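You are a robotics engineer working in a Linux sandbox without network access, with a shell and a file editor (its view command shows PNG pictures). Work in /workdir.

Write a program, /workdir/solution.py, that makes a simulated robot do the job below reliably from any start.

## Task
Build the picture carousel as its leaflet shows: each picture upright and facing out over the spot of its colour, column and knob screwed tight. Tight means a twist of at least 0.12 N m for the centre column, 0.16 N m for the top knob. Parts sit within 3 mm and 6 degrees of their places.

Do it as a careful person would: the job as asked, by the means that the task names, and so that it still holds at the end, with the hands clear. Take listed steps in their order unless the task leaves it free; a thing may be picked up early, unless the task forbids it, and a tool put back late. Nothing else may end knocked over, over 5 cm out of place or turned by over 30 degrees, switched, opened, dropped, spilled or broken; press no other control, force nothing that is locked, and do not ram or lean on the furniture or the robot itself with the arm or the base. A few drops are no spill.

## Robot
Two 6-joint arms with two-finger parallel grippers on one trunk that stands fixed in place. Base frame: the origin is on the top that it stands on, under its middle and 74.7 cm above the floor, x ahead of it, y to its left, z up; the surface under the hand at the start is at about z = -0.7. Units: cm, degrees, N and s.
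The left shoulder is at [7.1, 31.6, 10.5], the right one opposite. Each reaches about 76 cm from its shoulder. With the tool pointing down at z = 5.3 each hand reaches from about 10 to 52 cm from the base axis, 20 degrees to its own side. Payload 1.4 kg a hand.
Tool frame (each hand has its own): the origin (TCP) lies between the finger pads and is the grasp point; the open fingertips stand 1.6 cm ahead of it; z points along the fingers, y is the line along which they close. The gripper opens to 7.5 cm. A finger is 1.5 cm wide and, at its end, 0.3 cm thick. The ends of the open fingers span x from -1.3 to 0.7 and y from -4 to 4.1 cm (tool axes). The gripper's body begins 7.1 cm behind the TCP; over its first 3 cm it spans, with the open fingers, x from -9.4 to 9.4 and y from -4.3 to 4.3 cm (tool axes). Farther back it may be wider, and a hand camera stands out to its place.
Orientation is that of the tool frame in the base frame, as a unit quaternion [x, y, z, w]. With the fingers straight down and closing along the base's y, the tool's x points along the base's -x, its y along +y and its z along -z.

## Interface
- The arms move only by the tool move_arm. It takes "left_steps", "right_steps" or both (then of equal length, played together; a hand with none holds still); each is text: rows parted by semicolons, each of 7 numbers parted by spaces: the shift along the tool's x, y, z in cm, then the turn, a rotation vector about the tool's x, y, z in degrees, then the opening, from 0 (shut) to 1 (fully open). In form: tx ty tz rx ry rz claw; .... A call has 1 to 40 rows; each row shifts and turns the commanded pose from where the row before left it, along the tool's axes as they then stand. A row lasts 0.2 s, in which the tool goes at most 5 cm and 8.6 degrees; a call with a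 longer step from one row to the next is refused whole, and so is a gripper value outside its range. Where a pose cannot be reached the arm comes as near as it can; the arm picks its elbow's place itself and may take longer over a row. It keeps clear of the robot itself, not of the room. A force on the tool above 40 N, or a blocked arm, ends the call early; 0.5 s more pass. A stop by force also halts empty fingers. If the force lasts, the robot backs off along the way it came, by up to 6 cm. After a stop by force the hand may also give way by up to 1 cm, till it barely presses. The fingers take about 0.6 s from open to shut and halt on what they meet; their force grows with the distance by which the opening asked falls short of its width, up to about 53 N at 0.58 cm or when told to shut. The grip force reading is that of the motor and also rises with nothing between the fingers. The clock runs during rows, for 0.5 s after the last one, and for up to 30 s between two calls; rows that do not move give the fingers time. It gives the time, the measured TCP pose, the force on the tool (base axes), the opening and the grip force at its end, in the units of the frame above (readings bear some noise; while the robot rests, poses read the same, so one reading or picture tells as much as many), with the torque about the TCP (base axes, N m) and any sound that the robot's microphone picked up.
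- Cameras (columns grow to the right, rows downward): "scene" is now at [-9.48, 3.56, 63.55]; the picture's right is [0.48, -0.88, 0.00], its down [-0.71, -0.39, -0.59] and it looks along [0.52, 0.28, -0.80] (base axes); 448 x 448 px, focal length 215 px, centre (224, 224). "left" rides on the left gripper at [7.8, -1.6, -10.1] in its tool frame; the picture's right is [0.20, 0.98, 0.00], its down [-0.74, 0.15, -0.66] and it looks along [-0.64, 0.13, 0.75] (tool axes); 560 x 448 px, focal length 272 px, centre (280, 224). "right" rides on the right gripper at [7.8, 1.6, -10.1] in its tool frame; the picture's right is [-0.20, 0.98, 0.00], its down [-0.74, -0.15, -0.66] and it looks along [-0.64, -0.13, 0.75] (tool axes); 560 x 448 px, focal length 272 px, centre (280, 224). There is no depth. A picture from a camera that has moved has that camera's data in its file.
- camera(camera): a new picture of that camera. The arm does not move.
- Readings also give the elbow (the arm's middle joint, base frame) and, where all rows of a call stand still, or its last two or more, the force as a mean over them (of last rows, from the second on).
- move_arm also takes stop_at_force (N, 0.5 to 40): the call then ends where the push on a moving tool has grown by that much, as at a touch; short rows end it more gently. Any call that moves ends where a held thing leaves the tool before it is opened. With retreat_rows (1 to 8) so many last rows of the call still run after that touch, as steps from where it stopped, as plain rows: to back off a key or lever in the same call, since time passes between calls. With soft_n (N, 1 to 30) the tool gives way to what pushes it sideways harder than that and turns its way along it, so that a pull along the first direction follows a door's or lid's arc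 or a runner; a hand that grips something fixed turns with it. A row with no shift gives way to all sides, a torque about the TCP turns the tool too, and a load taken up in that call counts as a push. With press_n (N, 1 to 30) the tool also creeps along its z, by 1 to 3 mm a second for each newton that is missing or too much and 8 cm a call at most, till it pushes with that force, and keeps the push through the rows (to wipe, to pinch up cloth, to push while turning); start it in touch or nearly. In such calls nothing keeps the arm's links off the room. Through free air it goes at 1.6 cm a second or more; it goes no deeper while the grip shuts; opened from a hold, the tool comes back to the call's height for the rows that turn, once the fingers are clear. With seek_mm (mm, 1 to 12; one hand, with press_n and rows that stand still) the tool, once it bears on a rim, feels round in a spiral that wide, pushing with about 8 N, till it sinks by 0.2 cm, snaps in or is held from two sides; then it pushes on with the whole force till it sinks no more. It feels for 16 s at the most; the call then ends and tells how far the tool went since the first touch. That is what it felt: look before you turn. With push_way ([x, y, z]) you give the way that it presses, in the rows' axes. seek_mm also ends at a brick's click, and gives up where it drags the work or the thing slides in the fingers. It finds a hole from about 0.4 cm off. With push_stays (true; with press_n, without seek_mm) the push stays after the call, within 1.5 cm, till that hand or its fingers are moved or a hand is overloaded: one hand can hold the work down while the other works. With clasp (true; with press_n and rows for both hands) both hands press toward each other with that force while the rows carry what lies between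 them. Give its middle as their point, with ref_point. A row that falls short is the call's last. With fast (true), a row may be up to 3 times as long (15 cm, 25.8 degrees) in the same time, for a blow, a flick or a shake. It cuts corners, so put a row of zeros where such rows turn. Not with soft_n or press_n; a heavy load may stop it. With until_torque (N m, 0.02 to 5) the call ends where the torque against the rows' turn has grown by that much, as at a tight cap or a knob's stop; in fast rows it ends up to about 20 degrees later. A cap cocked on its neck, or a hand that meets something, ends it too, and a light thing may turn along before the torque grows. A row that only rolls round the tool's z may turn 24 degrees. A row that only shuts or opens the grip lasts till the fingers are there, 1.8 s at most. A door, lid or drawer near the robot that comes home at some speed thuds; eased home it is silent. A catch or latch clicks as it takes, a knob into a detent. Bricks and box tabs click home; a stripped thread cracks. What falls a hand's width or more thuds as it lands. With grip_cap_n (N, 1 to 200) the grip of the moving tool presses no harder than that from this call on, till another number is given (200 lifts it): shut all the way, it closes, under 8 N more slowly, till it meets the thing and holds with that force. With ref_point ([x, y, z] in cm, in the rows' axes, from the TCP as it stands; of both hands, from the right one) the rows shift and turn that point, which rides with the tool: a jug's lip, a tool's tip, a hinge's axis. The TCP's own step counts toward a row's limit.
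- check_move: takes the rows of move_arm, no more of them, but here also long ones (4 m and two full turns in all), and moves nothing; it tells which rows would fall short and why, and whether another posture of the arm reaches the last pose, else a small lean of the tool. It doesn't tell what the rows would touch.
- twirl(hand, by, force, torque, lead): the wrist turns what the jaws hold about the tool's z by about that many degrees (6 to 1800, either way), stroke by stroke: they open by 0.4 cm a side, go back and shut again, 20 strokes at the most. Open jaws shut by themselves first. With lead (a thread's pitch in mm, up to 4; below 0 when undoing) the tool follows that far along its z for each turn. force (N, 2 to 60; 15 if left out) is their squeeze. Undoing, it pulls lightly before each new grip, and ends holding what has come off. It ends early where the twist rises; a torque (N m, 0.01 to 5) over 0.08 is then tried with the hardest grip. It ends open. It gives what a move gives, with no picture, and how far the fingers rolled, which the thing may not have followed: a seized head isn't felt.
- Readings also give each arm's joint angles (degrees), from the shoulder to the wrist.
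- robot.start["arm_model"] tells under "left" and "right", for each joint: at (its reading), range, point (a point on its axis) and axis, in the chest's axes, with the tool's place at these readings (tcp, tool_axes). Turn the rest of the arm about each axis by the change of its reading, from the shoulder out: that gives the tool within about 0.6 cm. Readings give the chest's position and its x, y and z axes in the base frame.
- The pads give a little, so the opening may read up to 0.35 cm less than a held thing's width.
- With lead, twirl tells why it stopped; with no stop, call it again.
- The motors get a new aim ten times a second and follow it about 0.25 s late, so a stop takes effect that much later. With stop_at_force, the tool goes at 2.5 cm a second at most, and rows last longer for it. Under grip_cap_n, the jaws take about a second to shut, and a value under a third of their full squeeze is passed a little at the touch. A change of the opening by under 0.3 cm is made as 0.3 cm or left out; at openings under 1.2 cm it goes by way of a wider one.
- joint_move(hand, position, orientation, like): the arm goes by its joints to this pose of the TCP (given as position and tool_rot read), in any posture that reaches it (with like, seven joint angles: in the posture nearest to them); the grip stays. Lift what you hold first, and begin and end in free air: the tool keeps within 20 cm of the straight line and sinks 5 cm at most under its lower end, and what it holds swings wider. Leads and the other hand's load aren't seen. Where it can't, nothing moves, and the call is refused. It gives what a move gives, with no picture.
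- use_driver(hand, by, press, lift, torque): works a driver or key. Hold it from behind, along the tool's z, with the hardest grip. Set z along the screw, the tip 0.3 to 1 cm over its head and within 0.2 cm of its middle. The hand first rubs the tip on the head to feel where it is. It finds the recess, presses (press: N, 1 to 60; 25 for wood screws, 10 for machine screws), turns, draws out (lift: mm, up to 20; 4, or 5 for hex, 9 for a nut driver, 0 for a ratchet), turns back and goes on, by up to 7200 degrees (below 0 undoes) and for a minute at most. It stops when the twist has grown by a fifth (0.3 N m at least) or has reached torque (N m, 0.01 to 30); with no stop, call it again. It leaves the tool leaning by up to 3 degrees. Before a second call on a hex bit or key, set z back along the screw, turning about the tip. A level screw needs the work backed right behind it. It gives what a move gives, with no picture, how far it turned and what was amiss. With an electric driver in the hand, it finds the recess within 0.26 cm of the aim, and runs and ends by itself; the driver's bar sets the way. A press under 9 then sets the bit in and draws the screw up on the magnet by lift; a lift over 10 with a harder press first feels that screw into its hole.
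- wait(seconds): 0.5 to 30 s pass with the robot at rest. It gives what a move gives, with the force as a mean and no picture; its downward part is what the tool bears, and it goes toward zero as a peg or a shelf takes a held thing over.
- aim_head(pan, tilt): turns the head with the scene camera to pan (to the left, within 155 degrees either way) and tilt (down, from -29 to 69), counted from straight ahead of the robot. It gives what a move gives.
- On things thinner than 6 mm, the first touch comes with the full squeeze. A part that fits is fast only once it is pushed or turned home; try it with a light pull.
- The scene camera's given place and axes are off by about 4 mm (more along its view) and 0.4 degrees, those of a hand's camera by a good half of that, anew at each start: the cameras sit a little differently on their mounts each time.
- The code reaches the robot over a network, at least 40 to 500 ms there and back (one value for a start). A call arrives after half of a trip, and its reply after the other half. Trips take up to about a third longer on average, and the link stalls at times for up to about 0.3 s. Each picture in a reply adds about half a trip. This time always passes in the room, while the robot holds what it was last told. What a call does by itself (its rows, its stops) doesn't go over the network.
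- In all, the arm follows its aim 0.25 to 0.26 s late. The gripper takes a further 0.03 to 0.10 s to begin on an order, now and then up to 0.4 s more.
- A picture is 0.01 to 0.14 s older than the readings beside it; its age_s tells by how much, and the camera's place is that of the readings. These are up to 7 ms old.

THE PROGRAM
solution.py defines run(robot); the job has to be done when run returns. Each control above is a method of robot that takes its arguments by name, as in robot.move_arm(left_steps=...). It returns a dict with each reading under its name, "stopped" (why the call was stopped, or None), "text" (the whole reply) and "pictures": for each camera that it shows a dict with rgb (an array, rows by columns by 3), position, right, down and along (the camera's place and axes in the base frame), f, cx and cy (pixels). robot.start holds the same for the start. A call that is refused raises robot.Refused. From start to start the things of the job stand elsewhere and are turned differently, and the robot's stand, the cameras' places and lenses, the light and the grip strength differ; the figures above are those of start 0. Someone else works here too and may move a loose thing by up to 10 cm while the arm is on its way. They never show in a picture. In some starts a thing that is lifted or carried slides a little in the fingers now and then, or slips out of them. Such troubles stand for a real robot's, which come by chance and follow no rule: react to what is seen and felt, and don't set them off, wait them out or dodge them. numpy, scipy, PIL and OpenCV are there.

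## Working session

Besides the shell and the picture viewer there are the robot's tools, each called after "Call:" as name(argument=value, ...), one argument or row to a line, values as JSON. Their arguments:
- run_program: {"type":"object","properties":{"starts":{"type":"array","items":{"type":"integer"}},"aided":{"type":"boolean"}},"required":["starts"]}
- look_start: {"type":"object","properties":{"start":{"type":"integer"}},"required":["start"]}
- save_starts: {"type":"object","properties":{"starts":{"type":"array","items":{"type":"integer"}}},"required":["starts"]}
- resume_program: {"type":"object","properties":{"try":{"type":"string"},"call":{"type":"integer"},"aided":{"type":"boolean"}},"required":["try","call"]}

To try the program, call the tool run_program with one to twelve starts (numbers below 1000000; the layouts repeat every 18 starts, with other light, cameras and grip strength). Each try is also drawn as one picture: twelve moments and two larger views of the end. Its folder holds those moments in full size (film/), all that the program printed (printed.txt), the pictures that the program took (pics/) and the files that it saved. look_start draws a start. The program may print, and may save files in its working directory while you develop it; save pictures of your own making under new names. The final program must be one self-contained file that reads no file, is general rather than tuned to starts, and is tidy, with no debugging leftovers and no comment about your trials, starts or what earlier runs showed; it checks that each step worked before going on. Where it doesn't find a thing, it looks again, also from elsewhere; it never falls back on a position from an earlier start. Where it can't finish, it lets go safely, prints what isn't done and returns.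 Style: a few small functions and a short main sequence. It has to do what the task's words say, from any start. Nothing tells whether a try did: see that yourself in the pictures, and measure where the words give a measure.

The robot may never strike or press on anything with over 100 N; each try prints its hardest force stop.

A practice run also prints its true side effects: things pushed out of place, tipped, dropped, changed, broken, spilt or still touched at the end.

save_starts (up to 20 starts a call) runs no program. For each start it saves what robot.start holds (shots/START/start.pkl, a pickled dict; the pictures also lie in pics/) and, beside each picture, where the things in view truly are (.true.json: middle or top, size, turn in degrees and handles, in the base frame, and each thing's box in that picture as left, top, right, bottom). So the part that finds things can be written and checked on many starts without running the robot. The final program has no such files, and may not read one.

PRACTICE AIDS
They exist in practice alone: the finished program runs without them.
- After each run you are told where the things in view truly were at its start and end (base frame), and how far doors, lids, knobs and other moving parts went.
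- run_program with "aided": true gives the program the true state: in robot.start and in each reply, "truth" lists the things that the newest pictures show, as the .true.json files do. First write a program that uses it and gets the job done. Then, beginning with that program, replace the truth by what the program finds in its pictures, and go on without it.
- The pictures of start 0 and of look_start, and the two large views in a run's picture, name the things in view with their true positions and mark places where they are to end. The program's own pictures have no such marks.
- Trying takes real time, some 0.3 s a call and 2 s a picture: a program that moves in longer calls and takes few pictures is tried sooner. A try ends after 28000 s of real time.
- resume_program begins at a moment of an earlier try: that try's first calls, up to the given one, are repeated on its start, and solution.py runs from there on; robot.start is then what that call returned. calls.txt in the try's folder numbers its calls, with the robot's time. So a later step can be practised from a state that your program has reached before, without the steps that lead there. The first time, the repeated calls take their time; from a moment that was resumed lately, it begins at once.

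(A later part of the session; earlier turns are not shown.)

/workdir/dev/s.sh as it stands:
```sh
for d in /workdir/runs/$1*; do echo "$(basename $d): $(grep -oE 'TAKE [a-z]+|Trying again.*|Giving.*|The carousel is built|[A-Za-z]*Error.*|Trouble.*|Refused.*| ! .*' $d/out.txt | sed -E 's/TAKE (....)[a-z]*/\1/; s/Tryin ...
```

```bash
cd /workdir; cat src/d_see.py src/e_arm.py
```

```text
# ---------------------------------------------------------------- what is believed

class Belief:
    """A Kalman filter over the errors of everything that has signed up with it."""

    def __init__(self):
        self.covariance, self.owners = np.zeros((0, 0)), []

    def sign_up(self, owner, count):
        size = len(self.covariance)
        self.covariance = np.pad(self.covariance, (0, count))
        self.owners.append(owner)
        return np.arange(size, size + count)

    def forget(self, index, doubt):
        self.covariance[index, :] = self.covariance[:, index] = 0
        self.loosen(index, doubt)

    def loosen(self, index, doubt):
        self.covariance[index, index] += np.square(doubt)

    def update(self, offset, information, jacobian, spread):
        cross = self.covariance @ jacobian.T
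        step = cross @ np.linalg.solve(spread, offset)
        shrink = cross @ information @ inv(np.eye(len(offset)) + spread @ information) @ cross.T
        self.covariance -= (shrink + shrink.T) / 2
        for owner in self.owners:
            owner.correct(step[owner.index])


class Frame:
    """An uncertain pose on another frame, on an arm or, without a parent, on the table."""

    def __init__(self, belief, parent, local, doubt):
        self.belief, self.index = belief, belief.sign_up(self, 6)
        self.put(parent, local, doubt)

    def put(self, parent, local, doubt):
        self.parent, self.local = parent, local
        self.belief.forget(self.index, doubt)

    def loosen(self, doubt):
        self.belief.loosen(self.index, doubt)

    def correct(self, step):
        self.local = self.local @ to_pose(step)

    def pose(self):
        return self.parent.pose() @ self.local if self.parent else self.local

    def jacobian(self):
        jacobian = self.parent.jacobian() if self.parent else np.zeros((6, len(self.belief.covariance)))
        jacobian[:, self.index] = adjoint(self.pose())
        return jacobian


class Part(Frame):
    def __init__(self, belief, name, shape, parent, local, doubt):
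        super().__init__(belief, parent, local, doubt)
        self.name, self.shape, self.origin = name, shape, None

    def family(self):
        """This part and all that rests on it."""
        return [self] + [part for child in self.belief.owners if child.parent is self for part in child.family()]

    def solids(self):
        return self.shape.solids @ inv(self.pose())


# ---------------------------------------------------------------- seeing

def moved(pose, edges):
    edges = edges @ pose[:3, :3].T
    edges[:, 0] += pose[:3, 3]
    return edges


def hidden(points, eye, solids):
    """Which points have a solid between themselves and the eye."""
    near = solids[..., :3] @ points.T + solids[..., 3:] + 0.03
    far = (solids[..., :3] @ eye + solids[..., 3])[..., None]
    crossing = near / (near - far + 1e-12)
    enter = np.where(near > far, crossing, 0).max(1, initial=0)
    leave = np.where(near > far, 1, crossing).min(1, initial=1)
    return (enter < leave).any(0)


def sample(image, pixels):
    return cv2.remap(image, pixels.astype(np.float32), None, cv2.INTER_LINEAR)


class View:
    """One picture, in which parts are found by their edges."""

    def __init__(self, picture, camera, covered):
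        self.camera, self.covered, self.rgb = camera, covered, picture["rgb"]
        self.focal, self.centre = picture["f"], np.array([picture["cx"], picture["cy"]]) - 0.5
        smooth = cv2.GaussianBlur(self.rgb.astype(np.float32), (0, 0), 0.6)
        dx, dy = cv2.Scharr(smooth, -1, 1, 0) / 32, cv2.Scharr(smooth, -1, 0, 1) / 32
        grain = 1.5 + 1.5 * np.median(norm(np.hypot(dx, dy), axis=2))
        self.dx, self.dy = dx / grain, dy / grain
        self.evidence = np.array([self.edges_across(angle) for angle in np.arange(8) * np.pi / 8])

    def edges_across(self, angle):
        across = norm(self.dx * float(np.cos(angle)) + self.dy * float(np.sin(angle)), axis=2)
        along = norm(self.dy * float(np.cos(angle)) - self.dx * float(np.sin(angle)), axis=2)
        strength = np.maximum(across - 1.5 * along, 0) ** 2
        evidence = cv2.GaussianBlur(cv2.dilate(strength / (strength + 1), np.ones((3, 3))), (0, 0), 1.3)
        return np.pad(evidence[1:-1, 1:-1], 1, constant_values=0.2)

    def project(self, points):
        return points[..., :2] / np.maximum(points[..., 2:], 0.5) * self.focal + self.centre

    def trace(self, pose, edges):
        """Pixels of the edge samples, and the directions across them, for a pose before the camera."""
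        pixels = self.project(apply(pose, edges[:, 0]))
        along = self.project(apply(pose, edges[:, 0] + 0.01 * edges[:, 1])) - pixels
        return pixels, along[..., ::-1] * [-1, 1]

    def shows(self, points):
        camera = self.camera.pose()
        pixels = self.project(apply(inv(camera), points))
        inside = ((pixels > 4) & (pixels < np.array(self.rgb.shape[1::-1]) - 5)).all(1)
        inside[inside] = ~self.covered(points[inside], self.camera)
        return inside

    def visible_edges(self, part):
        if part.shape is OPEN_FINGERS:
            return part.shape.edges
        edges = np.concatenate([moved(member.pose(), member.shape.edges) for member in part.family()])
        sight = unit(self.camera.pose()[:3, 3] - edges[:, 0])
        facing = (edges[:, 2:] * sight[:, None]).sum(2) > 0
        bend = (edges[:, 2] * edges[:, 3]).sum(1)
        edges = edges[np.where((bend > 0.8) & (bend < 0.9999), facing[:, 0] != facing[:, 1], facing.any(1))]
        return moved(inv(part.pose()), edges[self.shows(edges[:, 0])])

    def motion(self, pose, edges):
        """How far each sample moves across its edge, in pixels, for a small twist of the part."""
        points, across = apply(pose, edges[:, 0]), unit(self.trace(pose, edges)[1])
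        slope = np.c_[across, -(across * points[:, :2]).sum(1) / points[:, 2]] * self.focal / points[:, 2:] @ pose[:3, :3]
        return np.c_[slope, np.radians(np.cross(edges[:, 0], slope))]

    def rate(self, pose, edges, twists):
        poses = shift(*twists[:, :3].T)
        poses[:, :3, :3] = Rotation.from_rotvec(twists[:, 3:], degrees=True).as_matrix()
        pixels, across = self.trace(pose @ poses, edges)
        column, row = np.moveaxis((pixels + 0.5).astype(int).clip(0, np.array(self.rgb.shape[1::-1]) - 1), -1, 0)
        sector = (np.arctan2(across[..., 1], across[..., 0]) * (8 / np.pi) + 8.5).astype(int) % 8
        return self.evidence[sector, row, column].mean(1)

    def search(self, pose, edges, spread):
        """The twist within the doubt that puts most samples near an edge of the picture."""
        random, root = np.random.default_rng(0), np.linalg.cholesky(spread)
        edges = edges[random.permutation(len(edges))[:110]]
        _, sizes, axes = np.linalg.svd(self.motion(pose, edges) @ root / np.sqrt(len(edges)), full_matrices=False)
        count = int(np.clip(12 * np.prod(np.maximum(1, 1.2 * sizes)), 100, 60000))
        draws = np.r_[np.zeros((1, 6)), random.normal(size=(count, 6)) * np.minimum(1.3, 2 * sizes)]
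        for pixels in (2.5, 1.5, 0.8, 0):
            twists = draws @ axes @ root.T
            scores = np.concatenate([self.rate(pose, edges, chunk) for chunk in np.array_split(twists, len(twists) // 2000 + 1)])
            order = np.argsort(0.003 * (draws ** 2).sum(1) - scores)[:3 + count // 300]
            near = np.repeat(draws[order], 25, 0)
            draws = np.r_[draws[order], near + random.normal(size=near.shape) * np.minimum(pixels / (sizes + 1e-9), np.minimum(0.6, sizes))]
        return twists[order[0]]

    def snap(self, pixels, across, span):
        """Distance from each pixel to the best edge across it, and how clear that edge is."""
        steps = np.arange(-span - 1, span + 1.1, 0.5)
        line = pixels[:, None] + across[:, None] * steps[:, None]
        dx, dy, (nx, ny) = sample(self.dx, line), sample(self.dy, line), across.T[:, :, None, None]
        strength, askew = norm(dx * nx + dy * ny, axis=2), norm(dy * nx - dx * ny, axis=2)
        inner = strength[:, 2:-2]
        clear = (inner >= strength[:, 1:-3]) * (inner > strength[:, 3:-1]) * (inner > 1.5 * askew[:, 2:-2]) * inner ** 2 / (inner ** 2 + 1)
        best = (clear * inner / (inner + 2) * np.exp(-(steps[2:-2] / span) ** 2)).argmax(1)
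        rows = np.arange(len(pixels))
        before, peak, after = strength[rows, best], strength[rows, best + 2], strength[rows, best + 4]
        between = np.clip(0.5 * (before - after) / np.minimum(before - 2 * peak + after, -1e-3), -0.6, 0.6)
        return steps[best + 2] + between, clear[rows, best]

    def refine(self, pose, edges, spread, twist):
        """Pulls the samples onto edges. Gives the share that fits, the twist and its information."""
        for span in (4, 3, 2, 2, 1.5):
            trial = pose @ to_pose(twist)
            pixels, across = self.trace(trial, edges)
            gaps, clear = self.snap(pixels, unit(across), span)
            slopes, step = self.motion(trial, edges), np.zeros(6)
            for _ in range(3):
                weights = clear / (1 + ((gaps - slopes @ step) * 3 / span) ** 2)
                information = slopes.T * weights @ slopes / 0.6 ** 2
                step = np.linalg.solve(information + inv(spread), slopes.T * weights @ gaps / 0.6 ** 2 - inv(spread) @ twist)
            twist = to_twist(to_pose(twist) @ to_pose(step))
        return (clear * np.exp(-(gaps - slopes @ step) ** 2 / 1.5)).mean(), twist, information

    def match(self, part):
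        """The share of the part's visible edges that is found, and the measurement that they give."""
        edges = self.visible_edges(part)
        if len(edges) < 8:
            return 0.0, None
        pose = inv(self.camera.pose()) @ part.pose()
        jacobian = adjoint(inv(part.pose())) @ (part.jacobian() - self.camera.jacobian())
        spread = jacobian @ part.belief.covariance @ jacobian.T + np.diag([0.015] * 3 + [0.1] * 3) ** 2
        sight = inv(pose)[:3, 3] - edges[:, 0].mean(0)
        spread[:3, :3] += np.outer(sight, sight) * (0.15 * norm(sight) / self.focal / (0.2 + norm(edges[:, 0, :2].std(0)))) ** 2
        fits = [self.refine(pose, edges, spread, twist) for twist in (np.zeros(6), self.search(pose, edges, spread))]
        share, twist, information = max(fits, key=lambda fit: fit[0] - 0.004 * fit[1] @ inv(spread) @ fit[1])
        return share, (twist, information, jacobian, spread)

    def fit(self, part, least=0.4):
        """Fits the part, and learns from it if at least that share of its edges is found."""
        share, measurement = self.match(part)
        if share >= least:
            part.belief.update(*measurement)
        return share >= least

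    def pixels(self, points):
        return self.project(apply(inv(self.camera.pose()), points))

    def hue(self, points):
        """The hue at those of the points that are in view; not a number if none is."""
        points = points[self.shows(points)]
        if not len(points):
            return np.nan
        red, green, blue = np.median(sample(self.rgb, self.pixels(points)[None])[0], 0)
        return np.degrees(np.arctan2(np.sqrt(3) * (green - blue), 2 * red - green - blue))

    def likeness(self, paint, points, size):
        """How well the colour in a patch of that size around each point fits the paint."""
        image = self.rgb.astype(np.float32) + 4
        pale = image.min(2)
        red, green, blue = np.moveaxis(np.log(image / image[pale >= np.percentile(pale, 97)].mean(0)), 2, 0)
        tone = np.dstack([red - green, blue - green, (red + green + blue) / 3])
        fits = np.exp(-0.5 * (((tone - paint[0]) / paint[1]) ** 2).sum(2)).astype(np.float32)
        blur = size * self.focal / np.median(norm(points - self.camera.pose()[:3, 3], axis=1))
        return sample(cv2.GaussianBlur(fits, (0, 0), blur), self.pixels(points)[None])[0]


# ---------------------------------------------------------------- arms

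MOUNTS = {"left": [7.785, -1.565, -10.08, -34.40, -27.93, 74.70], "right": [7.875, 1.667, -10.0, -29.58, -36.23, 96.79]}
LOWEST = np.array([-140, -60, 26, -84, 10, -113])
HIGHEST = np.array([165, 112, 150, 85, 170, 113])
STICTION = np.array([0.5, 1.05, 0.9, 1.0, 0.7, 0.75])
SCATTER = np.array([0.15, 0.25, 0.28, 0.28, 0.13, 0.13])
BACKLASH = np.array([0.22, 0.05, 0.02, 0.05, 0.08, 0.07])
WOBBLE = [0.07, 0.06, 0.06, 0.1, 0.08, 0.1]
DRIFT = [0.04, 0.08, 0.08, 0.1, 0.05, 0.05]
STIFFNESS = np.radians([80, 80, 80, 10, 10, 10])  # N m per degree
FULL_GAP = 7.5
SHOULDER = np.array([0, 1.0, 0, 0, 0, 0])
FINGER_BALLS = np.array([(0.35, 1.3, 0.25), (-0.3, 1.3, 0.25), (0.35, 0.4, 0.35), (-1, 0.4, 0.35), (0.3, -1, 0.5), (-0.9, -1, 0.5),
                         (-2, -1, 0.5), (0.2, -2.6, 0.8), (-1.5, -2.6, 0.8), (-3.2, -2.6, 0.8), (0, -4.5, 1.2), (-2.5, -4.5, 1.2),
                         (-5, -4.6, 1.2), (0, -6, 1.5), (-3, -6, 1.5), (-6, -6, 1.5), (-8.6, -6.4, 1.5)])  # x, z, radius
HAND_BALLS = np.array([(x, y, -8.2, 2) for x in (-7.6, -4.4, -1.2) for y in (-3, 0, 3)]
                      + [(-4.4, 0, -11, 3.5), (-4.4, 0, -16.6, 4.5), (1, 0, -11.3, 1.6), (4.5, 0, -11.2, 1.9)])


class Arm:
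    """One arm: where it is told to be (aim), where it reads (q), and how the truth differs from that."""
    parent = None

    def __init__(self, robot, belief, name):
        self.robot, self.belief, self.name, self.side = robot, belief, name, 1 if name == "left" else -1
        self.base = Frame(belief, None, shift(6, 30 * self.side) @ rot("y", -0.9), [1.3, 0.3, 0.6, 0.3, 0.4, 0.2])
        self.camera = Frame(belief, self, to_pose(MOUNTS[name]), [0.16, 0.16, 0.3, 0.22, 0.22, 0.22])
        self.fingers = Part(belief, "fingers", OPEN_FINGERS, self, np.eye(4), np.zeros(6))
        self.flange = Frame(belief, None, np.eye(4), [0.15, 0.1, 0.2, 0, 0, 0])
        self.grip = Frame(belief, self, np.eye(4), np.zeros(6))
        self.offsets, self.sag, self.wobble = np.zeros(6), np.array([0, 0.05, 0.06, 0.5, 0.7, 0.5]), np.zeros(6)
        self.index = belief.sign_up(self, 18)
        belief.forget(self.index, [0.3, 0.6, 1.2, 3.5, 0.6, 3.5] + [0, 0.03, 0.08, 0.3, 0.4, 0.4] + WOBBLE)
        self.read(robot.start)
        self.aim, self.opening, self.in_step, self.held = self.q, FULL_GAP, False, None
        self.lag = 0.8 * STICTION

    def read(self, reply):
        pose = shift(*reply[self.name + "_position"])
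        pose[:3, :3] = Rotation.from_quat(reply[self.name + "_tool_rot"]).as_matrix()
        self.read_pose(pose)
        self.reply, self.gap = reply, reply[self.name + "_finger_gap"]

    def read_pose(self, pose):
        self.q = inverse(self.side, shift(-6, -30 * self.side) @ pose)

    def correct(self, step):
        self.offsets, self.sag, self.wobble = np.array([self.offsets, self.sag, self.wobble]) + step.reshape(3, 6)

    def errors(self, q):
        play = BACKLASH * np.clip((self.aim - self.q) / 0.4, -1, 1)
        return self.offsets + self.sag * gravity_torques(self.side, q) + self.wobble - play

    def pose(self, q=None):
        """The true pose of the tool, now or at other joint readings."""
        q = self.q if q is None else q
        return self.base.pose() @ forward(self.side, q + self.errors(q)) @ self.flange.local

    def solve(self, pose):
        """The joint readings at which the tool truly has this pose."""
        q = inverse(self.side, inv(self.base.pose()) @ pose @ inv(self.flange.local))
        return q - self.errors(q - self.offsets)

    def jacobian(self):
        twists, jacobian = self.joint_twists(self.q, np.zeros(3)), self.base.jacobian()
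        jacobian[:, self.index] = np.c_[twists, twists * gravity_torques(self.side, self.q), twists]
        jacobian[:, self.flange.index] = adjoint(self.pose())
        return jacobian

    def solids(self):
        """The gripper, as it hides things from its camera."""
        half = self.gap / 2
        places = [shift(0, half), shift(0, -half) @ np.diag([1, -1, 1, 1])]
        return np.concatenate([PALM] + [FINGER @ inv(place) for place in places]) @ inv(self.pose())

    def hand_balls(self, q, gap):
        """Centres and radii of balls that cover the hand."""
        x, z, radius = FINGER_BALLS.T
        fingers = [np.c_[x, side * (gap / 2 + radius), z, radius] for side in (-1, 1)]
        balls = np.concatenate(fingers + [HAND_BALLS, [(8.4, -1.6 * self.side, -11, 2.2)]])
        return apply(self.pose(q), balls[:, :3]), balls[:, 3]

    def limb_balls(self, q):
        """The same for the base, the upper arm (seven balls together), the forearm and the wrist."""
        frames = [self.base.pose() @ frame for frame, _ in links(self.side, q)]
        places = {0: [(0, 0, -7), (0, 0, -2)], 1: [(0, 0, z) for z in (0, 6.5, 13, 19.5, 26)],
                  2: [(x, 0, 6) for x in (2, 8, 14, 19, 24.5)], 3: [(3, 0, 4), (7.4, 0, 5)]}
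        return np.concatenate([apply(frames[j], np.array(points)) for j, points in places.items()], -2), np.full(14, 4.6)

    def balls(self):
        return [np.concatenate(both) for both in zip(self.hand_balls(self.q, self.gap), self.limb_balls(self.q))]

    def joint_twists(self, q, point):
        """How each joint moves a point of the tool, and turns the tool, per degree."""
        joints = links(self.side, q + self.errors(q))
        twists = np.array([np.r_[np.radians(np.cross(frame[:3, 3], axis)), axis] for frame, axis in joints]).T
        return adjoint(shift(*-point) @ self.base.pose()) @ twists

    def strain(self, q, point, force, torque=(0, 0, 0)):
        """How far the aim has to lie beyond the soft joints to exert this force and torque at the point."""
        twists = self.joint_twists(q, point)
        return (np.degrees(twists[:3].T) @ force / 100 + twists[3:].T @ torque) / STIFFNESS

    def picture(self):
        picture = self.robot.camera(camera=self.name)["pictures"][self.name]
        self.read_pose(camera_pose(picture) @ inv(to_pose(MOUNTS[self.name])))
        self.wobble = np.zeros(6)
        self.belief.forget(self.index[12:], WOBBLE)
        return picture

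    def rows_to(self, aim, pace):
        """Rows along the straight way of the joints, at this share of the top speed."""
        for count in range(1, 400):
            poses = forward(self.side, np.linspace(self.aim, aim, count + 1))
            steps = np.array([to_twist(step) for step in inv(poses[:-1]) @ poses[1:]])
            if norm(steps[:, :3], axis=1).max() < 4.9 * pace and norm(steps[:, 3:], axis=1).max() < 8.5 * pace:
                break
        self.aim = aim
        return [" ".join(f"{value:.5f}" for value in [*step, self.opening / FULL_GAP]) for step in steps]

    def send(self, aims, pace=1.0):
        """Commands the joints through these aims."""
        rows = [row for aim in aims for row in self.rows_to(np.clip(aim, LOWEST - 2.5, HIGHEST + 2.5), pace)]
        for first in range(0, len(rows), 40):
            with suppress(self.robot.Refused):
                self.read(self.robot.move_arm(**{self.name + "_steps": ";".join(rows[first:first + 40])}, fast=pace > 1))
                if not self.reply["stopped"] and "out of reach" not in self.reply["text"]:
                    continue
            self.aim, self.in_step = self.q, False
            raise Trouble(f"the {self.name} arm was stopped")

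    def get_in_step(self):
        """After a stop or a hard push the robot's own aim is unknown; a move by the joints sets it anew."""
        pose = shift(6, 30 * self.side) @ forward(self.side, self.aim)
        with suppress(self.robot.Refused):
            self.read(self.robot.joint_move(hand=self.name, position=pose[:3, 3].tolist(),
                                            orientation=Rotation.from_matrix(pose[:3, :3]).as_quat().tolist(),
                                            like=np.insert(self.aim, 2, 0).tolist()))
            self.in_step = True

    def move(self, goals, pace=1.0, rest=1):
        """Brings the joint readings through these goals, aiming ahead of them by the joints' friction."""
        aims, last, lead = [], self.q, self.aim - self.q
        for goal in goals:
            lead = np.where(abs(goal - last) > 0.15, 0.8 * STICTION * np.sign(goal - last), np.clip(lead, -STICTION, STICTION))
            aims, last = aims + [goal + lead], goal
        self.send([self.q + aims[0] - goals[0]] * (pace < 1) + aims + aims[-1:] * rest, pace)

    def steady(self):
        """The aim at which elbow and wrist creep least while other joints move."""
        return np.r_[self.aim[:2], self.q[2:] + [-0.3, 0.2, 0, 0]]

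    def trim(self, goal, joints):
        """Sets these joints finely: each takes a run-up and stops behind its aim by as much as it last did."""
        run_up = np.where(joints, np.minimum(goal - 1.0 - np.maximum(STICTION, self.lag), self.aim), self.steady())
        aim = np.where(joints, goal + self.lag, self.steady())
        self.send([run_up, *np.linspace(run_up, aim, 4), aim], 0.25)
        self.lag += 0.5 * joints * (np.clip(aim - self.q, -STICTION, 2.5 * STICTION) - self.lag)

    def open(self, gap):
        self.opening = gap
        self.send([self.aim, self.aim])


def camera_pose(picture):
    pose = shift(*picture["position"])
    pose[:3, :3] = Rotation.from_matrix(np.transpose([picture["right"], picture["down"], picture["along"]])).as_matrix()
    return pose
```

```bash
cd /workdir; cat src/f_cell.py; cat dev/dbg0.py dev/e13.py dev/go.sh
```

```text
# ---------------------------------------------------------------- the bench

# A paint is a middle and a spread of log(red / green), log(blue / green) and log(brightness).
BLACK = (-0.03, 0.05, -1.5), (0.1, 0.1, 0.35)
PLATE_WOOD = (0.31, -0.22, -1.0), (0.1, 0.15, 0.5)
ROD_WOOD = (0.42, -0.55, -1.9), (0.18, 0.35, 0.6)
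PURPLE = (0.22, 0.34, -1.0), (0.12, 0.14, 0.5)
BLUE = (-0.27, 0.27, -1.0), (0.12, 0.12, 0.35)
NOWHERE = shift(0, 0, -500)
FOLDED, PARKED, LOOKOUT = np.array([[0, -25.0, 95, 70, 90, 0], [0, 40, 42, 80, 90, 0], [0, -8, 84, 84, 90, 0]])


def standing(slide, turn):
    """The doubt about a thing that stands flat on its support."""
    return [slide, slide, 0.01, 0.05, 0.05, turn]


def sliding(slide, turn):
    return [slide, slide, 0, 0, 0, turn]


def level(pose, z):
    return shift(pose[0, 3], pose[1, 3], z) @ rot("z", yaw_of(pose))


class Bench:
    """The robot and the kit: where everything is, and how the arms get round it."""

    def __init__(self, robot):
        self.robot, self.belief, self.parts = robot, Belief(), []
        self.arms = [Arm(robot, self.belief, name) for name in MOUNTS]
        self.head = Frame(self.belief, None, shift(0, 0, 0.5) @ camera_pose(robot.start["pictures"]["scene"]), [0.4, 0.5, 0.7, 0.4, 0.4, 0.4])
        self.leaflet = self.add("leaflet", LEAFLET, None, shift(90))
        self.foot, self.turntable = self.add("foot", FOOT), self.add("turntable", TURNTABLE)
        self.column, self.roof = self.add("column", COLUMN), self.add("roof", ROOF)
        self.tray, self.post_rack = self.add("tray", TRAY), self.add("post rack", POST_RACK)
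        self.picture_rack = self.add("picture rack", PICTURE_RACK)
        self.glides = [self.add("glide", GLIDE, self.tray, shift(0, y, 0.4)) for y in (7.7, 4.1, 0.5)]
        self.collar = self.add("collar", COLLAR, self.tray, shift(0, -3.3, 0.4))
        self.knob = self.add("knob", KNOB, self.tray, shift(0, -7.5, 0.4))
        self.posts = [self.add("post", POST, self.post_rack, shift(*hole, 0.6) @ rot("z", -60)) for hole in HOLES]
        self.pictures = [self.add("picture", PICTURE, self.picture_rack, shift(*slot, 0.4) @ rot("z", -90)) for slot in SLOTS]
        # What stands on the table: paint, height and size of a patch of it, and the share of its edges that has to show.
        self.looks = {self.picture_rack: (PURPLE, 6, 3, 0.45), self.turntable: (PLATE_WOOD, 0.4, 4, 0.57),
                      self.roof: (PLATE_WOOD, 0.4, 4, 0.55), self.post_rack: (ROD_WOOD, 5, 4, 0.4), self.foot: (BLACK, 1, 3, 0.5),
                      self.tray: (BLUE, 0.4, 3, 0.5), self.column: (ROD_WOOD, 3.5, 0.8, 0.45)}

    def add(self, name, shape, parent=None, local=NOWHERE):
        self.parts.append(Part(self.belief, name, shape, parent, local, standing(0.05, 1)))
        return self.parts[-1]

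    def other(self, arm):
        return self.arms[arm is self.arms[0]]

    def before_leaflet(self, points):
        """How far the points lie before the leaflet's plane, near which the wall and other leaflets stand."""
        return -apply(inv(self.leaflet.pose()), points)[..., 0]

    def covered(self, points, camera):
        eye, own = camera.pose()[:3, 3], [arm for arm in self.arms if arm is camera.parent]
        covered = hidden(points, eye, np.concatenate([thing.solids() for thing in self.parts + own]))
        for centres, radii in [arm.balls() for arm in self.arms if arm not in own]:
            rays = unit(points - eye)
            along = np.clip((centres - eye) @ rays.T, 0, norm(points - eye, axis=1))
            covered |= (norm(eye + along[..., None] * rays - centres[:, None], axis=2) < radii[:, None]).any(0)
        return covered

    def look(self, arm):
        return View(arm.picture(), arm.camera, self.covered)

    def overview(self):
        self.head.loosen([0.1] * 6)
        return View(self.robot.camera(camera="scene")["pictures"]["scene"], self.head, self.covered)

    def resting(self, part, place):
        """The pose of a part that stands at this place, on the table or on whatever is there."""
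        solids = np.concatenate([other.solids() for other in self.looks if other is not part])
        points = at_height(np.tile(place, (300, 1)), np.arange(300) / 20)
        return shift(*place, points[distance_to(solids, points) < 0.02, 2].max(initial=0))

    def has_room(self, part, places):
        """Which places are not taken by the leaflet or by the things found so far."""
        solids = np.concatenate([other.solids() for other in self.looks if other is not part])
        return (distance_to(solids, places * [1, 1, 0]) > self.looks[part][2]) & (self.before_leaflet(places) > -8)

    def spot(self, view, part):
        """Looks for a part all over the free bench: fits it wherever its colour shows, and keeps the best fit."""
        paint, height, size, least = self.looks[part]
        part.put(None, NOWHERE, np.zeros(6))
        places = at_height(np.mgrid[0:90:1.0, -75:105:1.0].reshape(2, -1).T, height)
        places = places[view.shows(places) & self.has_room(part, places)]
        if not len(places):
            return False
        likeness, finds = view.likeness(paint, places, size), []
        for _ in range(8):
            place, colour = places[likeness.argmax()], likeness.max()
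            likeness[norm(places - place, axis=1) < 3 + size] = 0
            part.put(None, shift(*place[:2]), standing(1 + 0.7 * size, part.shape.period / 4))
            for _ in range(2):
                share, measurement = view.match(part)
                if measurement:
                    part.put(None, level(part.local @ to_pose(measurement[0]), 0), standing(0.7, 4))
            seen = view.shows(apply(part.local, part.shape.edges[part.shape.edges[:, 3, 2] > 0.9, 0])).mean()
            finds.append(((share * min(1, seen / 0.5) + 0.3 * colour) * self.has_room(part, part.local[:3, 3]), part.local))
        score, pose = max(finds, key=lambda find: find[0])
        part.put(None, shift(*pose[:3, 3]) @ rot("z", wrap(yaw_of(pose), part.shape.period)), standing(1.5, 8))
        if score < 0.42 or not view.fit(part, least) or not self.has_room(part, part.local[:3, 3]):
            part.put(None, NOWHERE, np.zeros(6))
        return part.local is not NOWHERE

    def clearance(self, arm, q, gap, skip=(), loaded=False, shyness=0.7):
        """The least distance from the hand and its load to anything else, for each set of joint angles."""
        centres, radii = arm.hand_balls(q, gap)
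        if loaded and arm.held:
            load = load_of(arm.held, inv(arm.pose()) @ arm.held.pose())
            centres, radii = np.concatenate([centres, apply(arm.pose(q), load)], -2), np.r_[radii, np.full(len(load), 0.1)]
        solids = np.concatenate([part.solids() for part in self.parts if part not in skip and part is not arm.held])
        distance = np.min([distance_to(solids, centres), centres[..., 2], self.before_leaflet(centres) + 10], 0) - radii
        limbs, sizes = arm.limb_balls(q)
        own = norm(centres[..., None, :] - limbs[..., None, :7, :], axis=-1) - radii[:, None] - sizes[:7] - shyness
        least = np.where(own.min((-1, -2)) > 0, distance.min(-1), -1)
        mast = np.linspace(np.zeros(3), self.head.pose()[:3, 3], 14), np.linspace(1.5, 6, 14)
        others, other_radii = mast if self.other(arm) in skip else map(np.concatenate, zip(mast, self.other(arm).balls()))
        apart = norm(np.concatenate([centres, limbs], -2)[..., None, :] - others, axis=-1) - np.r_[radii, sizes][:, None] - other_radii - 3
        return np.minimum(least, apart.min((-1, -2)))

    def route(self, arm, goal):
        """A clear way to the goal: the shoulder lifts the arm as far as needed, and lowers it again."""
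        lifts = sorted([(a, b) for a in (0, 9, 18, 28, 42) for b in (0, 9, 18, 28, 42)], key=sum)
        ways = [[arm.q - a * SHOULDER, goal - b * SHOULDER] for a, b in lifts]
        ways += [[a, np.r_[a[0], posture[1:]], np.r_[b[0], posture[1:]], b] for a, b in ways for posture in (FOLDED, a, b)]
        for margin in (2.0, 0.8):
            for way in ways:
                path = np.concatenate([np.linspace(a, b, int(abs(b - a).max() / 2.5) + 2) for a, b in zip(way, way[1:])])
                if path[:, 1].min() > LOWEST[1] and self.clearance(arm, path, arm.opening, loaded=True, shyness=-0.8).min() > margin:
                    return way + [goal]
        return None

    def travel(self, arm, goal):
        way = self.route(arm, goal)
        if not way:
            raise Trouble(f"there is no clear way for the {arm.name} arm")
        way = [q for q, last in zip(way, [arm.q] + way) if abs(q - last).max() > 1e-6]
        self.belief.loosen(arm.index[:6], DRIFT)
        arm.move(way, 1.0 if arm.held else 1.6, rest=2)
        if not arm.in_step:
            arm.get_in_step()

    def park(self, arm):
        """Folds the arm and swings it out of the way, as far as the wall allows."""
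        for heading in (-125, -90, 0):
            goal = np.r_[heading, PARKED[1:]] if heading else FOLDED
            if self.before_leaflet(arm.hand_balls(np.linspace(FOLDED, goal, 12), FULL_GAP)[0]).min() > 12 or heading == 0:
                if abs(goal - arm.q).max() > 4:
                    self.travel(arm, goal)
                return


def load_of(part, pose):
    """Points that stand for a part with this pose in the hand."""
    return apply(pose, part.shape.edges[::len(part.shape.edges) // 50 + 1, 0])


def effort(q):
    """How awkward these joint angles are; without end beyond the joints' ranges."""
    cost = (q[..., 5] / 100) ** 2 + ((q[..., 4] - 90) / 45) ** 2 + np.exp((q[..., 3] - HIGHEST[3]) / 2) + np.exp((LOWEST[2] - q[..., 2]) / 6)
    return np.where(((q > LOWEST) & (q < HIGHEST)).all(-1), cost, np.inf)


def lifted(arm, q, height):
    """The joint angles from which the shoulder alone lowers the tool by this height to q."""
    return q - np.multiply.outer(np.degrees(np.divide(height, norm(forward(arm.side, q)[:2, 3]) - 2)), SHOULDER)


def blindness(bench, arm, poses, points, skip):
    """For each pose of the tool, the share of the points that parts hide from its camera."""
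    eyes = (poses @ arm.camera.local)[..., :3, 3]
    solids = np.concatenate([part.solids() for part in bench.parts if part not in skip])
    return np.mean([hidden(eyes.reshape(-1, 3), point, solids) for point in points], 0).reshape(eyes.shape[:-1])


def viewpoint(bench, arm, part, used=(), distances=(14,)):
    """Joint angles from which the hand's camera sees the part, unlike those used before; or None."""
    points = np.concatenate([load_of(member, member.pose()) for member in part.family()])
    middle = (points.min(0) + points.max(0)) / 2
    heading = np.degrees(np.arctan2(*(middle - arm.base.pose()[:3, 3])[1::-1]))
    turn, pitch, roll, far = np.reshape(np.meshgrid(range(-40, 41, 20), range(10, 61, 10), range(-60, 61, 30), distances), (4, -1))
    poses = shift(*middle) @ rot("z", heading + turn) @ rot("y", 180 - pitch) @ rot("z", roll) @ shift(0.8 * (far - 15), 0, -14)
    q = arm.solve(poses)
    cost = 0.5 * effort(q) + (pitch / 45) ** 2 + far / 30 + 5 * blindness(bench, arm, poses, points[::len(points) // 10 + 1], part.family())
    for before in used:
        cost += 1.5 * np.exp(-(((q - before)[:, 3:] / [40, 25, 60]) ** 2).sum(1))
    for best in np.argsort(cost)[:np.isfinite(cost).sum()]:
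        if bench.clearance(arm, lifted(arm, q[best], [0, 4]), FULL_GAP, loaded=True).min() > 2.5 and bench.route(arm, q[best]):
            return q[best]
    return None


def find_leaflet(bench, view):
    """The leaflet stands behind the tray, leaning back."""
    bench.leaflet.put(None, bench.tray.pose() @ shift(8, 18) @ rot("y", 29), [3, 5, 1.5, 2, 2, 3])
    return view.fit(bench.leaflet)


def outlooks(bench):
    """Yields views of the bench: the scene camera's, those of the hands as they swing over it, and some behind the posts."""
    yield bench.overview()
    for arm in bench.arms:
        for heading in (-75, -40, -5, 30):
            bench.park(bench.other(arm))
            if bench.route(arm, np.r_[heading, LOOKOUT[1:]]):
                bench.travel(arm, np.r_[heading, LOOKOUT[1:]])
                yield bench.look(arm)
    yield from inspect(bench, bench.post_rack, (22,))


def inspect(bench, part, distances=(14, 22)):
    """Yields close views of the part, each from somewhere else."""
    for arm in sorted(bench.arms, key=lambda arm: (bool(arm.held), norm((part.pose() - arm.base.pose())[:2, 3]))):
        used, arm.opening = [], 0 if arm.held else FULL_GAP
        bench.park(bench.other(arm))
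        while len(used) < 3 and (q := viewpoint(bench, arm, part, used, distances)) is not None:
            used.append(q)
            bench.travel(arm, q)
            yield bench.look(arm)


def locate(bench, part):
    """Measures a large part from close by. Tells whether it is about where it was believed to be."""
    for view in inspect(bench, part):
        part.loosen(sliding(2, part.shape.period / 3 if part in (bench.foot, bench.column) else 8))
        if view.fit(part, bench.looks[part][3]):
            return part is not bench.column or bench.has_room(part, part.pose()[:3, 3])
    return False


def find(bench, part):
    """Looks for a large part from everywhere. If that is in vain, the part is left where it was believed to be."""
    pose = part.pose()
    for view in outlooks(bench):
        if bench.spot(view, part) and locate(bench, part):
            return
    part.put(None, pose, standing(1, 5))


def seek(bench, part):
    """Looks for a small round part in widening circles. Tells whether it was found."""
    centre, twins = part.pose()[:2, 3], [twin for twin in bench.parts if twin.shape is part.shape and twin is not part]

    def rate(view, place):
        share = 0
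        for doubt in (1.5, 1.5, 0.3):
            part.put(None, bench.resting(part, place), standing(doubt, 0))
            share, measurement = view.match(part)
            if share < 0.45:
                return 0, None
            place = apply(part.local, measurement[0][:3])[0, :2]
        whole = len(view.visible_edges(part)) > 0.45 * len(part.shape.edges)
        return share * whole * all(norm(twin.pose()[:2, 3] - place) > 1.2 for twin in twins), part.local

    for middle in [centre, *ring(6, 15, 0, centre), *ring(12, 30, 0, centre)]:
        part.put(None, bench.resting(part, middle), np.zeros(6))
        for view in islice(inspect(bench, part, (22, 28)), 3 if middle is centre else 1):
            share, pose = max((rate(view, middle + step) for step in np.mgrid[-9:10:3, -9:10:3].reshape(2, -1).T), key=lambda find: find[0])
            part.put(None, pose if share > 0.62 else bench.resting(part, middle), standing(0.3, 0))
            if share > 0.62:
                return True
    return False


def survey(bench):
    """Finds the kit, first only as much of it as is needed to park the arms."""
    view = bench.overview()
    if bench.spot(view, bench.picture_rack) and bench.spot(view, bench.tray):
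        find_leaflet(bench, view)
    for arm in bench.arms:
        arm.move([arm.q - 15 * SHOULDER, np.r_[arm.q[0], FOLDED[1:]]], 1.6)
        arm.get_in_step()
        bench.park(arm)
    unseen = list(bench.looks)
    for view in outlooks(bench):
        if not (unseen := [part for part in unseen if not bench.spot(view, part)]):
            break
    else:
        raise Trouble(f"the {unseen[0].name} is nowhere to be seen")
    for arm in bench.arms:
        bench.park(arm)
    find_leaflet(bench, bench.overview())


def calibrate(bench, arm):
    """Looks at the large parts from varied postures, which teaches the filter the arm's errors."""
    large = [bench.turntable, bench.foot, bench.roof, bench.picture_rack, bench.post_rack, bench.tray]
    near = sorted(large[:4], key=lambda part: norm((part.pose() - arm.base.pose())[:2, 3]))
    used = []
    for part in [near[0], near[0], near[1], near[0], near[2], near[1], near[0]]:
        q = viewpoint(bench, arm, part, used)
        if q is not None:
            used.append(q)
            bench.travel(arm, q)
            view = bench.look(arm)
            view.fit(arm.fingers, 0.55)
            if view.fit(part, 0.5):
                for other in large:
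                    if other is not part and view.shows(apply(other.pose(), other.shape.edges[:, 0])).mean() > 0.35:
                        view.fit(other, 0.5)
    bench.park(arm)


import pickle,sys,time
np.set_printoptions(precision=2,suppress=True,linewidth=200)
def overlay(view,parts,sc=1.5):
    im=cv2.resize((255*(view.rgb/255.)**.75).astype(np.uint8),None,fx=sc,fy=sc,interpolation=cv2.INTER_CUBIC)
    for p in parts:
        e=view.visible_edges(p)
        for u in view.project(apply(inv(view.camera.pose())@p.pose(),e[:,0])):
            cv2.circle(im,tuple((((u+.5)*sc-.5)*16).round().astype(int).tolist()),14,(0,255,255),-1,cv2.LINE_AA,4)
    return im
class Spy:
    def __init__(s,robot,n=0): s.r=robot;s.n=n;s.start=robot.start;s.Refused=robot.Refused;s.pics=0;s.truth=[];s.t=0
    def __getattr__(s,k):
        if k.startswith('__'):raise AttributeError(k)
        f=getattr(s.r,k)
        def g(**kw):
            s.n+=1;r=f(**kw);s.t=r.get('time',s.t)
            if r.get('truth'):s.truth=r['truth'];s.watch()
            if k!='camera':
                for l in r['text'].split('\n'):
                    if l and not l.startswith(('time','left_','right_','chest','head')) and 'joints allow' not in l and 'stops so far' not in l:print('\n   !',k,l,end='')
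            return r
        return g
    def watch(s):
        for t in s.truth:
            if 'centre' in t and not any(k in t['name'] for k in ('glide','grooved')) and any(k in t['name'] for k in ('carousel','turnt','small','rack','tray','collar','knob','column')) and (t['centre'][2]-t['size'][2]/2<1.5 or 'turnt' in t['name']):
                o=DBG.get(t['name']);n=np.r_[t['centre'],t['yaw'],t['tilt']]
                if o is None or norm((o-n)[:3])>.25 or abs(wrap(o-n)[3:]).max()>3.5:
                    if o is not None and DBG.get('held','?') not in t['name']:print(' MOVED',t['name'].replace('small ',''),fm((n-o)[:3],1),round(wrap(n[3]-o[3])),'tilt',int(n[4]),end='')
                    DBG[t['name']]=n
    def __reduce__(s): return (int,())
DBG=dict(n=0)
def hook():
    sys.stdout=open('out.txt','w',buffering=1)
    i0,f0,m0=View.__init__,View.fit,View.match
    def init(s,*a):
        i0(s,*a);s.no=DBG['n'];DBG['n']+=1;s.done=[]
    def match(s,p):
        r=m0(s,p);s.last=r;return r
    def fit(s,p,*a):
        ok=f0(s,p,*a);s.done.append(p)
        tw=s.last[1][0] if s.last[1] else np.zeros(6)
        print(f'\n  #{s.no}' if len(s.done)==1 else ',',f'{p.name} {s.last[0]:.2f}{"" if ok else " NO"}',fm(tw,1) if ok and (norm(tw[:3])>.25 or norm(tw[3:])>1.5) else '',end='')
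        if ok and s.camera.parent and DBG.get('log',1):
            P=[o for o in p.belief.owners if isinstance(o,Part)];s.good=getattr(s,'good',[])+p.family()
            pickle.dump(dict(png=cv2.imencode('.png',s.rgb)[1],f=s.focal,c=s.centre,C=s.camera.pose(),parts=[(o.name,o.pose(),o.solids(),o in s.good) for o in P],hand=s.camera.parent.solids()),open(f'v{s.no}.pkl','wb'))
        cv2.imwrite(f'o{s.no}.jpg',overlay(s,s.done)[::(1 if s.camera.parent is None else -1),::(1 if s.camera.parent is None else -1),::-1]);return ok
    View.__init__,View.fit,View.match=init,fit,match
    def wrapf(name,after):
        f=globals()[name]
        def g(*a,**k):
            r=f(*a,**k);after(r,*a,**k);return r
        globals()[name]=g
    wrapf('landing',lambda r,arm,*a:print(f' m{r[1]:.1f}',end=''))
    wrapf('hold',lambda r,arm,p:DBG.update(held=p.name))
    wrapf('let_go',lambda *a,**k:DBG.update(held='?'))
    r0=reach
    def reach2(b,arm,p,g):
        print('\nTAKE',p.name,f't={b.robot.t} call={b.robot.n}',arm.name,'pitch',round(180-tilt_of(g)),arm.solve(p.pose()@g).round().astype(int).tolist(),end='');r0(b,arm,p,g)
    globals()['reach']=reach2
    o0=offer
    def offer2(b,arm,base,mouth,*a):
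        DBG.update(b=b,base=base,mouth=mouth);q=o0(b,arm,base,mouth,*a);where('hover',arm);return q
    globals()['offer']=offer2
    for n in ('dip','feel','press'):wrapf(n,lambda r,arm,*a,n=n:where(n,arm))
    wrapf('watch',lambda r,b,arm,base:rel(b,arm.held,base))
    wrapf('mount',lambda r,b,p,base,*a,**k:(rel(b,p,base),print(' DEV',fm(to_twist(inv(DBG['mouth']@shift(0,0,-FITS[p.name][0]))@p.local)),end=''),save(b,f'c{b.robot.n}')))
    wrapf('slot',lambda r,b,p,*a:(rel(b,p,b.turntable),print(' DEV',end=''),save(b,f'c{b.robot.n}')))
    wrapf('post_tops',lambda r,b,v,s,l:print(' GRV' if l<3 else ' SPREAD',fm((r-[[-3.305,0],[3.305,0]]).ravel()),end=''))
    wrapf('choose',lambda r,b,p,s,d:print(f'\nCOST {plan(b,p,s,d)[0]:.1f}',end='') if DBG.get('log',1)==0 else 0)
    wrapf('get_ready',lambda r,b:save(b,'cal'))
    wrapf('seek',lambda r,b,p:print('\nSEEK',r,fm(p.pose()[:3,3]),end=''))
    wrapf('screw',lambda r,b,p,*a,**k:(rel(b,p,b.turntable),save(b,f'c{b.robot.n}')))
    wrapf('stroke',lambda r,arm,way,f:print(f' s{len(way)}/{f:.0f}/{arm.reply[arm.name+"_contact_force"][2]:.0f}:{r}',end=''))
    wrapf('tell_colours',lambda r,*a:print('\ncolours',[int(x) for x in r.values()],end=''))
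    wrapf('turn_table',lambda r,b,d:print('\nTURNED',d,end=''))
    wrapf('height_over',lambda r,p,m:print(' ',fm((inv(m)@p.pose())[:3,3]),end='',sep=''))
    t0=Arm.trim
    def trim(s,goal,j):
        q=s.q.copy();t0(s,goal,j)
        if DBG.get('trim'):print('\n    want',fm(np.where(j,goal-q,0)),'got',fm(s.q-q),'lead',fm(s.aim-s.q),end='')
    Arm.trim=trim
    s0=Arm.get_in_step
    def gis(s):
        q=s.q.copy();s0(s)
        if abs(s.q-q).max()>1.2 or not s.in_step:print(' SYNC',s.in_step,fm(s.q-q,1),end='')
    Arm.get_in_step=gis
    wrapf('touch',lambda *a:print(' TOUCH',end=''))
    h0=View.hue
    View.hue=lambda s,p:(h:=h0(s,p),print(f' h{h:.0f}',end=''))[0]
    g0=grip
    def grip2(arm,p,*a,**k):
        T=inv(arm.pose())@p.pose();h=apply(inv(T),pad_of(p))[0,2];arm.held or print(' pad',h.round(2),fm((apply(T,h*UP)[0]-pad_of(p))[:2]),end='')
        try:return g0(arm,p,*a,**k)
        finally:arm.held or print(' gap',arm.gap,end='')
    globals()['grip']=grip2
def true(b,p):
    c=apply(p.pose(),UP*(10.4 if p.name=='post' else 3 if p.name=='foot' else p.shape.edges[:,0,2].max())/2)[0]
    T=[t for t in b.robot.truth if p.name in t['name'] and 'centre' in t]
    if T:
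        t=min(T,key=lambda t:norm(np.array(t['centre'])-c));print('\n   TRUE',p.name,t['centre'],t['yaw'],t['tilt'],t['foot_top_z'],'est',c,round(float(yaw_of(p.pose())),1),round(float(tilt_of(p.pose())),1),end='')
class Pk(pickle.Pickler):
    def persistent_id(s,o):
        if isinstance(o,type) and globals().get(o.__name__) is o and o.__module__==Pk.__module__:return o.__name__
        if isinstance(o,Shape):return [k for k,v in globals().items() if v is o][0]
class Unp(pickle.Unpickler):
    def persistent_load(s,n): return globals()[n]
def save(b,name,*extra):
    print('\nSAVE',name,'call',b.robot.n,'t',b.robot.t)
    with open(name+'.pkl','wb') as f:Pk(f).dump((b,b.robot.n,extra))
def restore(robot,path=None):
    import io,zlib,base64
    b,n,extra=Unp(open(path,'rb') if path else io.BytesIO(zlib.decompress(base64.b64decode(CHECK)))).load();b.robot=robot and Spy(robot,n)
    for a in b.arms:a.robot=b.robot
    if hasattr(robot,'T') and type(robot).__name__=='Fake':robot.T={a.name:shift(6,30*a.side)@forward(a.side,a.aim) for a in b.arms}
    return b,extra
def guarded(f):
    def run(robot):
        import traceback
        hook()
        try:f(robot)
        except Exception:print(''.join(traceback.format_exc().splitlines(True)[-1:]),file=sys.stdout);traceback.print_exc(file=open('tb.txt','w'))
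    return run
def fm(v,d=2):return '('+' '.join(f'{x:.{d}f}'.replace('0.','.') if abs(x)<1 else f'{x:.{d}f}' for x in v)+')'
def where(tag,arm):
    t=to_twist(inv(DBG['base'].pose()@DBG['mouth'])@arm.held.pose())
    print('\n  ' if tag in('hover','press') else '',tag,fm(t[:3]),fm(t[3:],0),'F',round(arm.reply[arm.name+'_contact_force'][2]),end='')
def truth_of(b,p):
    h=dict(post=10.4,foot=3,turntable=4.5).get(p.name,p.shape.edges[:,0,2].max());c=apply(p.pose(),UP*h/2)[0]
    T=[t for t in b.robot.truth if p.name in t['name'] and 'centre' in t and ('rack' in p.name)==('rack' in t['name'])]
    return c,min(T,key=lambda t:norm(np.array(t['centre'])-c),default=None)
def rel(b,p,base):
    (c,t),(c0,t0)=truth_of(b,p),truth_of(b,base)
    t0=DBG[base]=t0 or DBG.get(base)
    if t and t0 and norm(t['centre']-c)<3:print(' ERR',fm(c-c0-t['centre']+t0['centre']),'z',round(t['centre'][2]-t['size'][2]/2-t0['centre'][2]+t0['size'][2]/2,2),'tilt',t['tilt'],t0['tilt'],end='')

job=run
@guarded
def run(robot):job(Spy(robot))
# usage: go.sh e9 FAKESTART|- [RUN/checkpoint]
cd /workdir; sh dev/mk.sh; cat dev/lib.py dev/$1.py > solution.py
if [ -n "$3" ]; then python3 -c "
import zlib,base64;print('CHECK=',base64.b64encode(zlib.compress(open('/workdir/runs/$3.pkl','rb').read())))" >> solution.py; grep "SAVE $(basename $3) " runs/$(dirname $3)/out.txt; fi
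if [ "$2" != - ]; then cd /tmp/f; (cat /workdir/solution.py /workdir/dev/fake.py; echo "DBG['log']=0;run(Fake($2))") > f.py; OMP_NUM_THREADS=1 python3 f.py; tail -n ${N:-3} out.txt | cut -c1-200; fi
```

```bash
cd /workdir; ls runs | tail -15; sh dev/s.sh 034; for r in 034_start111 034_start108; do ls runs/$r/*.pkl | grep -v '/v' | tr '\n' ' '; done
```

```text
033_start121
033_start124
033_start125
034_start108
034_start109
034_start110
034_start111
034_start112
034_start113
034_start114
034_start115
034_start118
034_start119
034_start120
034_start122
034_start108: 3 glid turn colu 6 post colu pict colu pict colu pict colu pict colu pict colu pict roof coll knob ~ turntable is not where it was. ! move_arm heard: thud, thud, thud, thud 3 ~ turntable is not where it was. Giving up, since the knob is out of reach. Not done: knob. 
034_start109: 3 glid turn colu 6 post pict colu pict colu pict ~ picture does not go in. colu pict colu pict colu pict 2 ~ picture does not go in. ~ turntable is not where it was. ~ left hand could not be lined up. Giving up, since the left hand could not be lined up. Not done: pictures, roof, collar, knob. 
034_start110: 3 glid turn colu 6 post colu pict colu pict colu pict colu pict colu pict colu pict roof coll knob 3 ~ turntable is not where it was. ~ knob is out of reach. Giving up, since the knob is out of reach. Not done: knob. 
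034_start111: 3 glid turn colu 6 post pict colu pict colu pict colu pict colu pict colu pict roof coll knob ~ knob does not get tight. knob The carousel is built 
034_start112: 3 glid turn colu 6 post colu pict colu pict colu pict colu pict colu pict colu pict roof coll knob 2 ~ knob does not go in. 2 ~ knob is out of reach. Giving up, since the knob is out of reach. Not done: knob. 
034_start113: 3 glid turn colu 6 post colu 2 pict 2 colu 2 pict 2 colu pict colu pict roof coll knob ~ turntable is not where it was. ! move_arm heard: thud, thud, thud, thud MOVED turntable (6.2 1.2 -1.7) 5 tilt 118 MOVED carousel roof (-.2 - 2 ~ turntable is not where it was. ~ knob is out of reach. Giving up, since the knob is out of reach. Not done: knob. 
034_start114: 2 glid 4 ~ glide does not go in. Giving up, since the glide does not go in. Not done: glides, turntable, column, posts, pictures, roof, collar, 
034_start115: 3 glid turn colu 6 post 2 colu pict colu pict colu pict colu pict colu pict colu pict roof coll knob 4 ~ turntable is not where it was. Giving up, since the knob is out of reach. Not done: knob. 
034_start118: 3 glid turn colu 6 post 2 colu pict colu pict colu pict colu pict colu pict colu pict roof coll knob ~ turntable is not where it was. ! move_arm heard: thud, thud MOVED turntable (.5 -.8 -1.7) 0 tilt 1 MOVED red picture (1.0 -1.7 -1.6) 2 tilt  3 ~ knob is out of reach. Giving up, since the knob is out of reach. Not done: knob. 
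034_start119: glid ~ foot is not where it was. glid ~ glide is not where it was. glid ~ glide is not where it was. 2 glid ! move_arm left hand out of reach, approached as far as the arm can: row 19 (row 19: the arm would meet the r turn colu 6 post colu pict ~ left hand could not be lined up. 3 ~ picture is out of reach. Giving up, since the picture is out of reach. Not done: pictures, roof, collar, knob. 
034_start120: 3 glid turn colu 2 post 4 ~ turntable is not where it was. Giving up, since the turntable is not where it was. Not done: posts, pictures, roof, collar, knob. 
034_start122: 3 glid turn colu 6 post colu pict colu pict colu pict colu pict colu pict colu pict roof coll knob 2 ~ turntable is not where it was. 2 ~ knob is out of reach. Giving up, since the knob is out of reach. Not done: knob. 
runs/034_start111/c118.pkl runs/034_start111/c147.pkl runs/034_start111/c212.pkl runs/034_start111/c240.pkl runs/034_start111/c267.pkl runs/034_start111/c296.pkl runs/034_start111/c323.pkl runs/034_start111/c3345.pkl runs/034_start111/c352.pkl runs/034_start111/c384.pkl runs/034_start111/c425.pkl runs/034_start111/c471.pkl runs/034_start111/c527.pkl runs/034_start111/c580.pkl runs/034_start111/c627.pkl runs/034_start111/c673.pkl runs/034_start111/c69.pkl runs/034_start111/c703.pkl runs/034_start111/c746.pkl runs/034_start111/c93.pkl runs/034_start111/cal.pkl runs/034_start108/c101.pkl runs/034_start108/c130.pkl runs/034_start108/c157.pkl runs/034_start108/c229.pkl runs/034_start108/c255.pkl runs/034_start108/c281.pkl runs/034_start108/c309.pkl runs/034_start108/c336.pkl runs/034_start108/c365.pkl runs/034_start108/c394.pkl runs/034_start108/c446.pkl runs/034_start108/c523.pkl runs/034_start108/c584.pkl runs/034_start108/c632.pkl runs/034_start108/c689.pkl runs/034_start108/c69.pkl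 runs/034_start108/c776.pkl runs/034_start108/c810.pkl runs/034_start108/c844.pkl runs/034_start108/cal.pkl 
```

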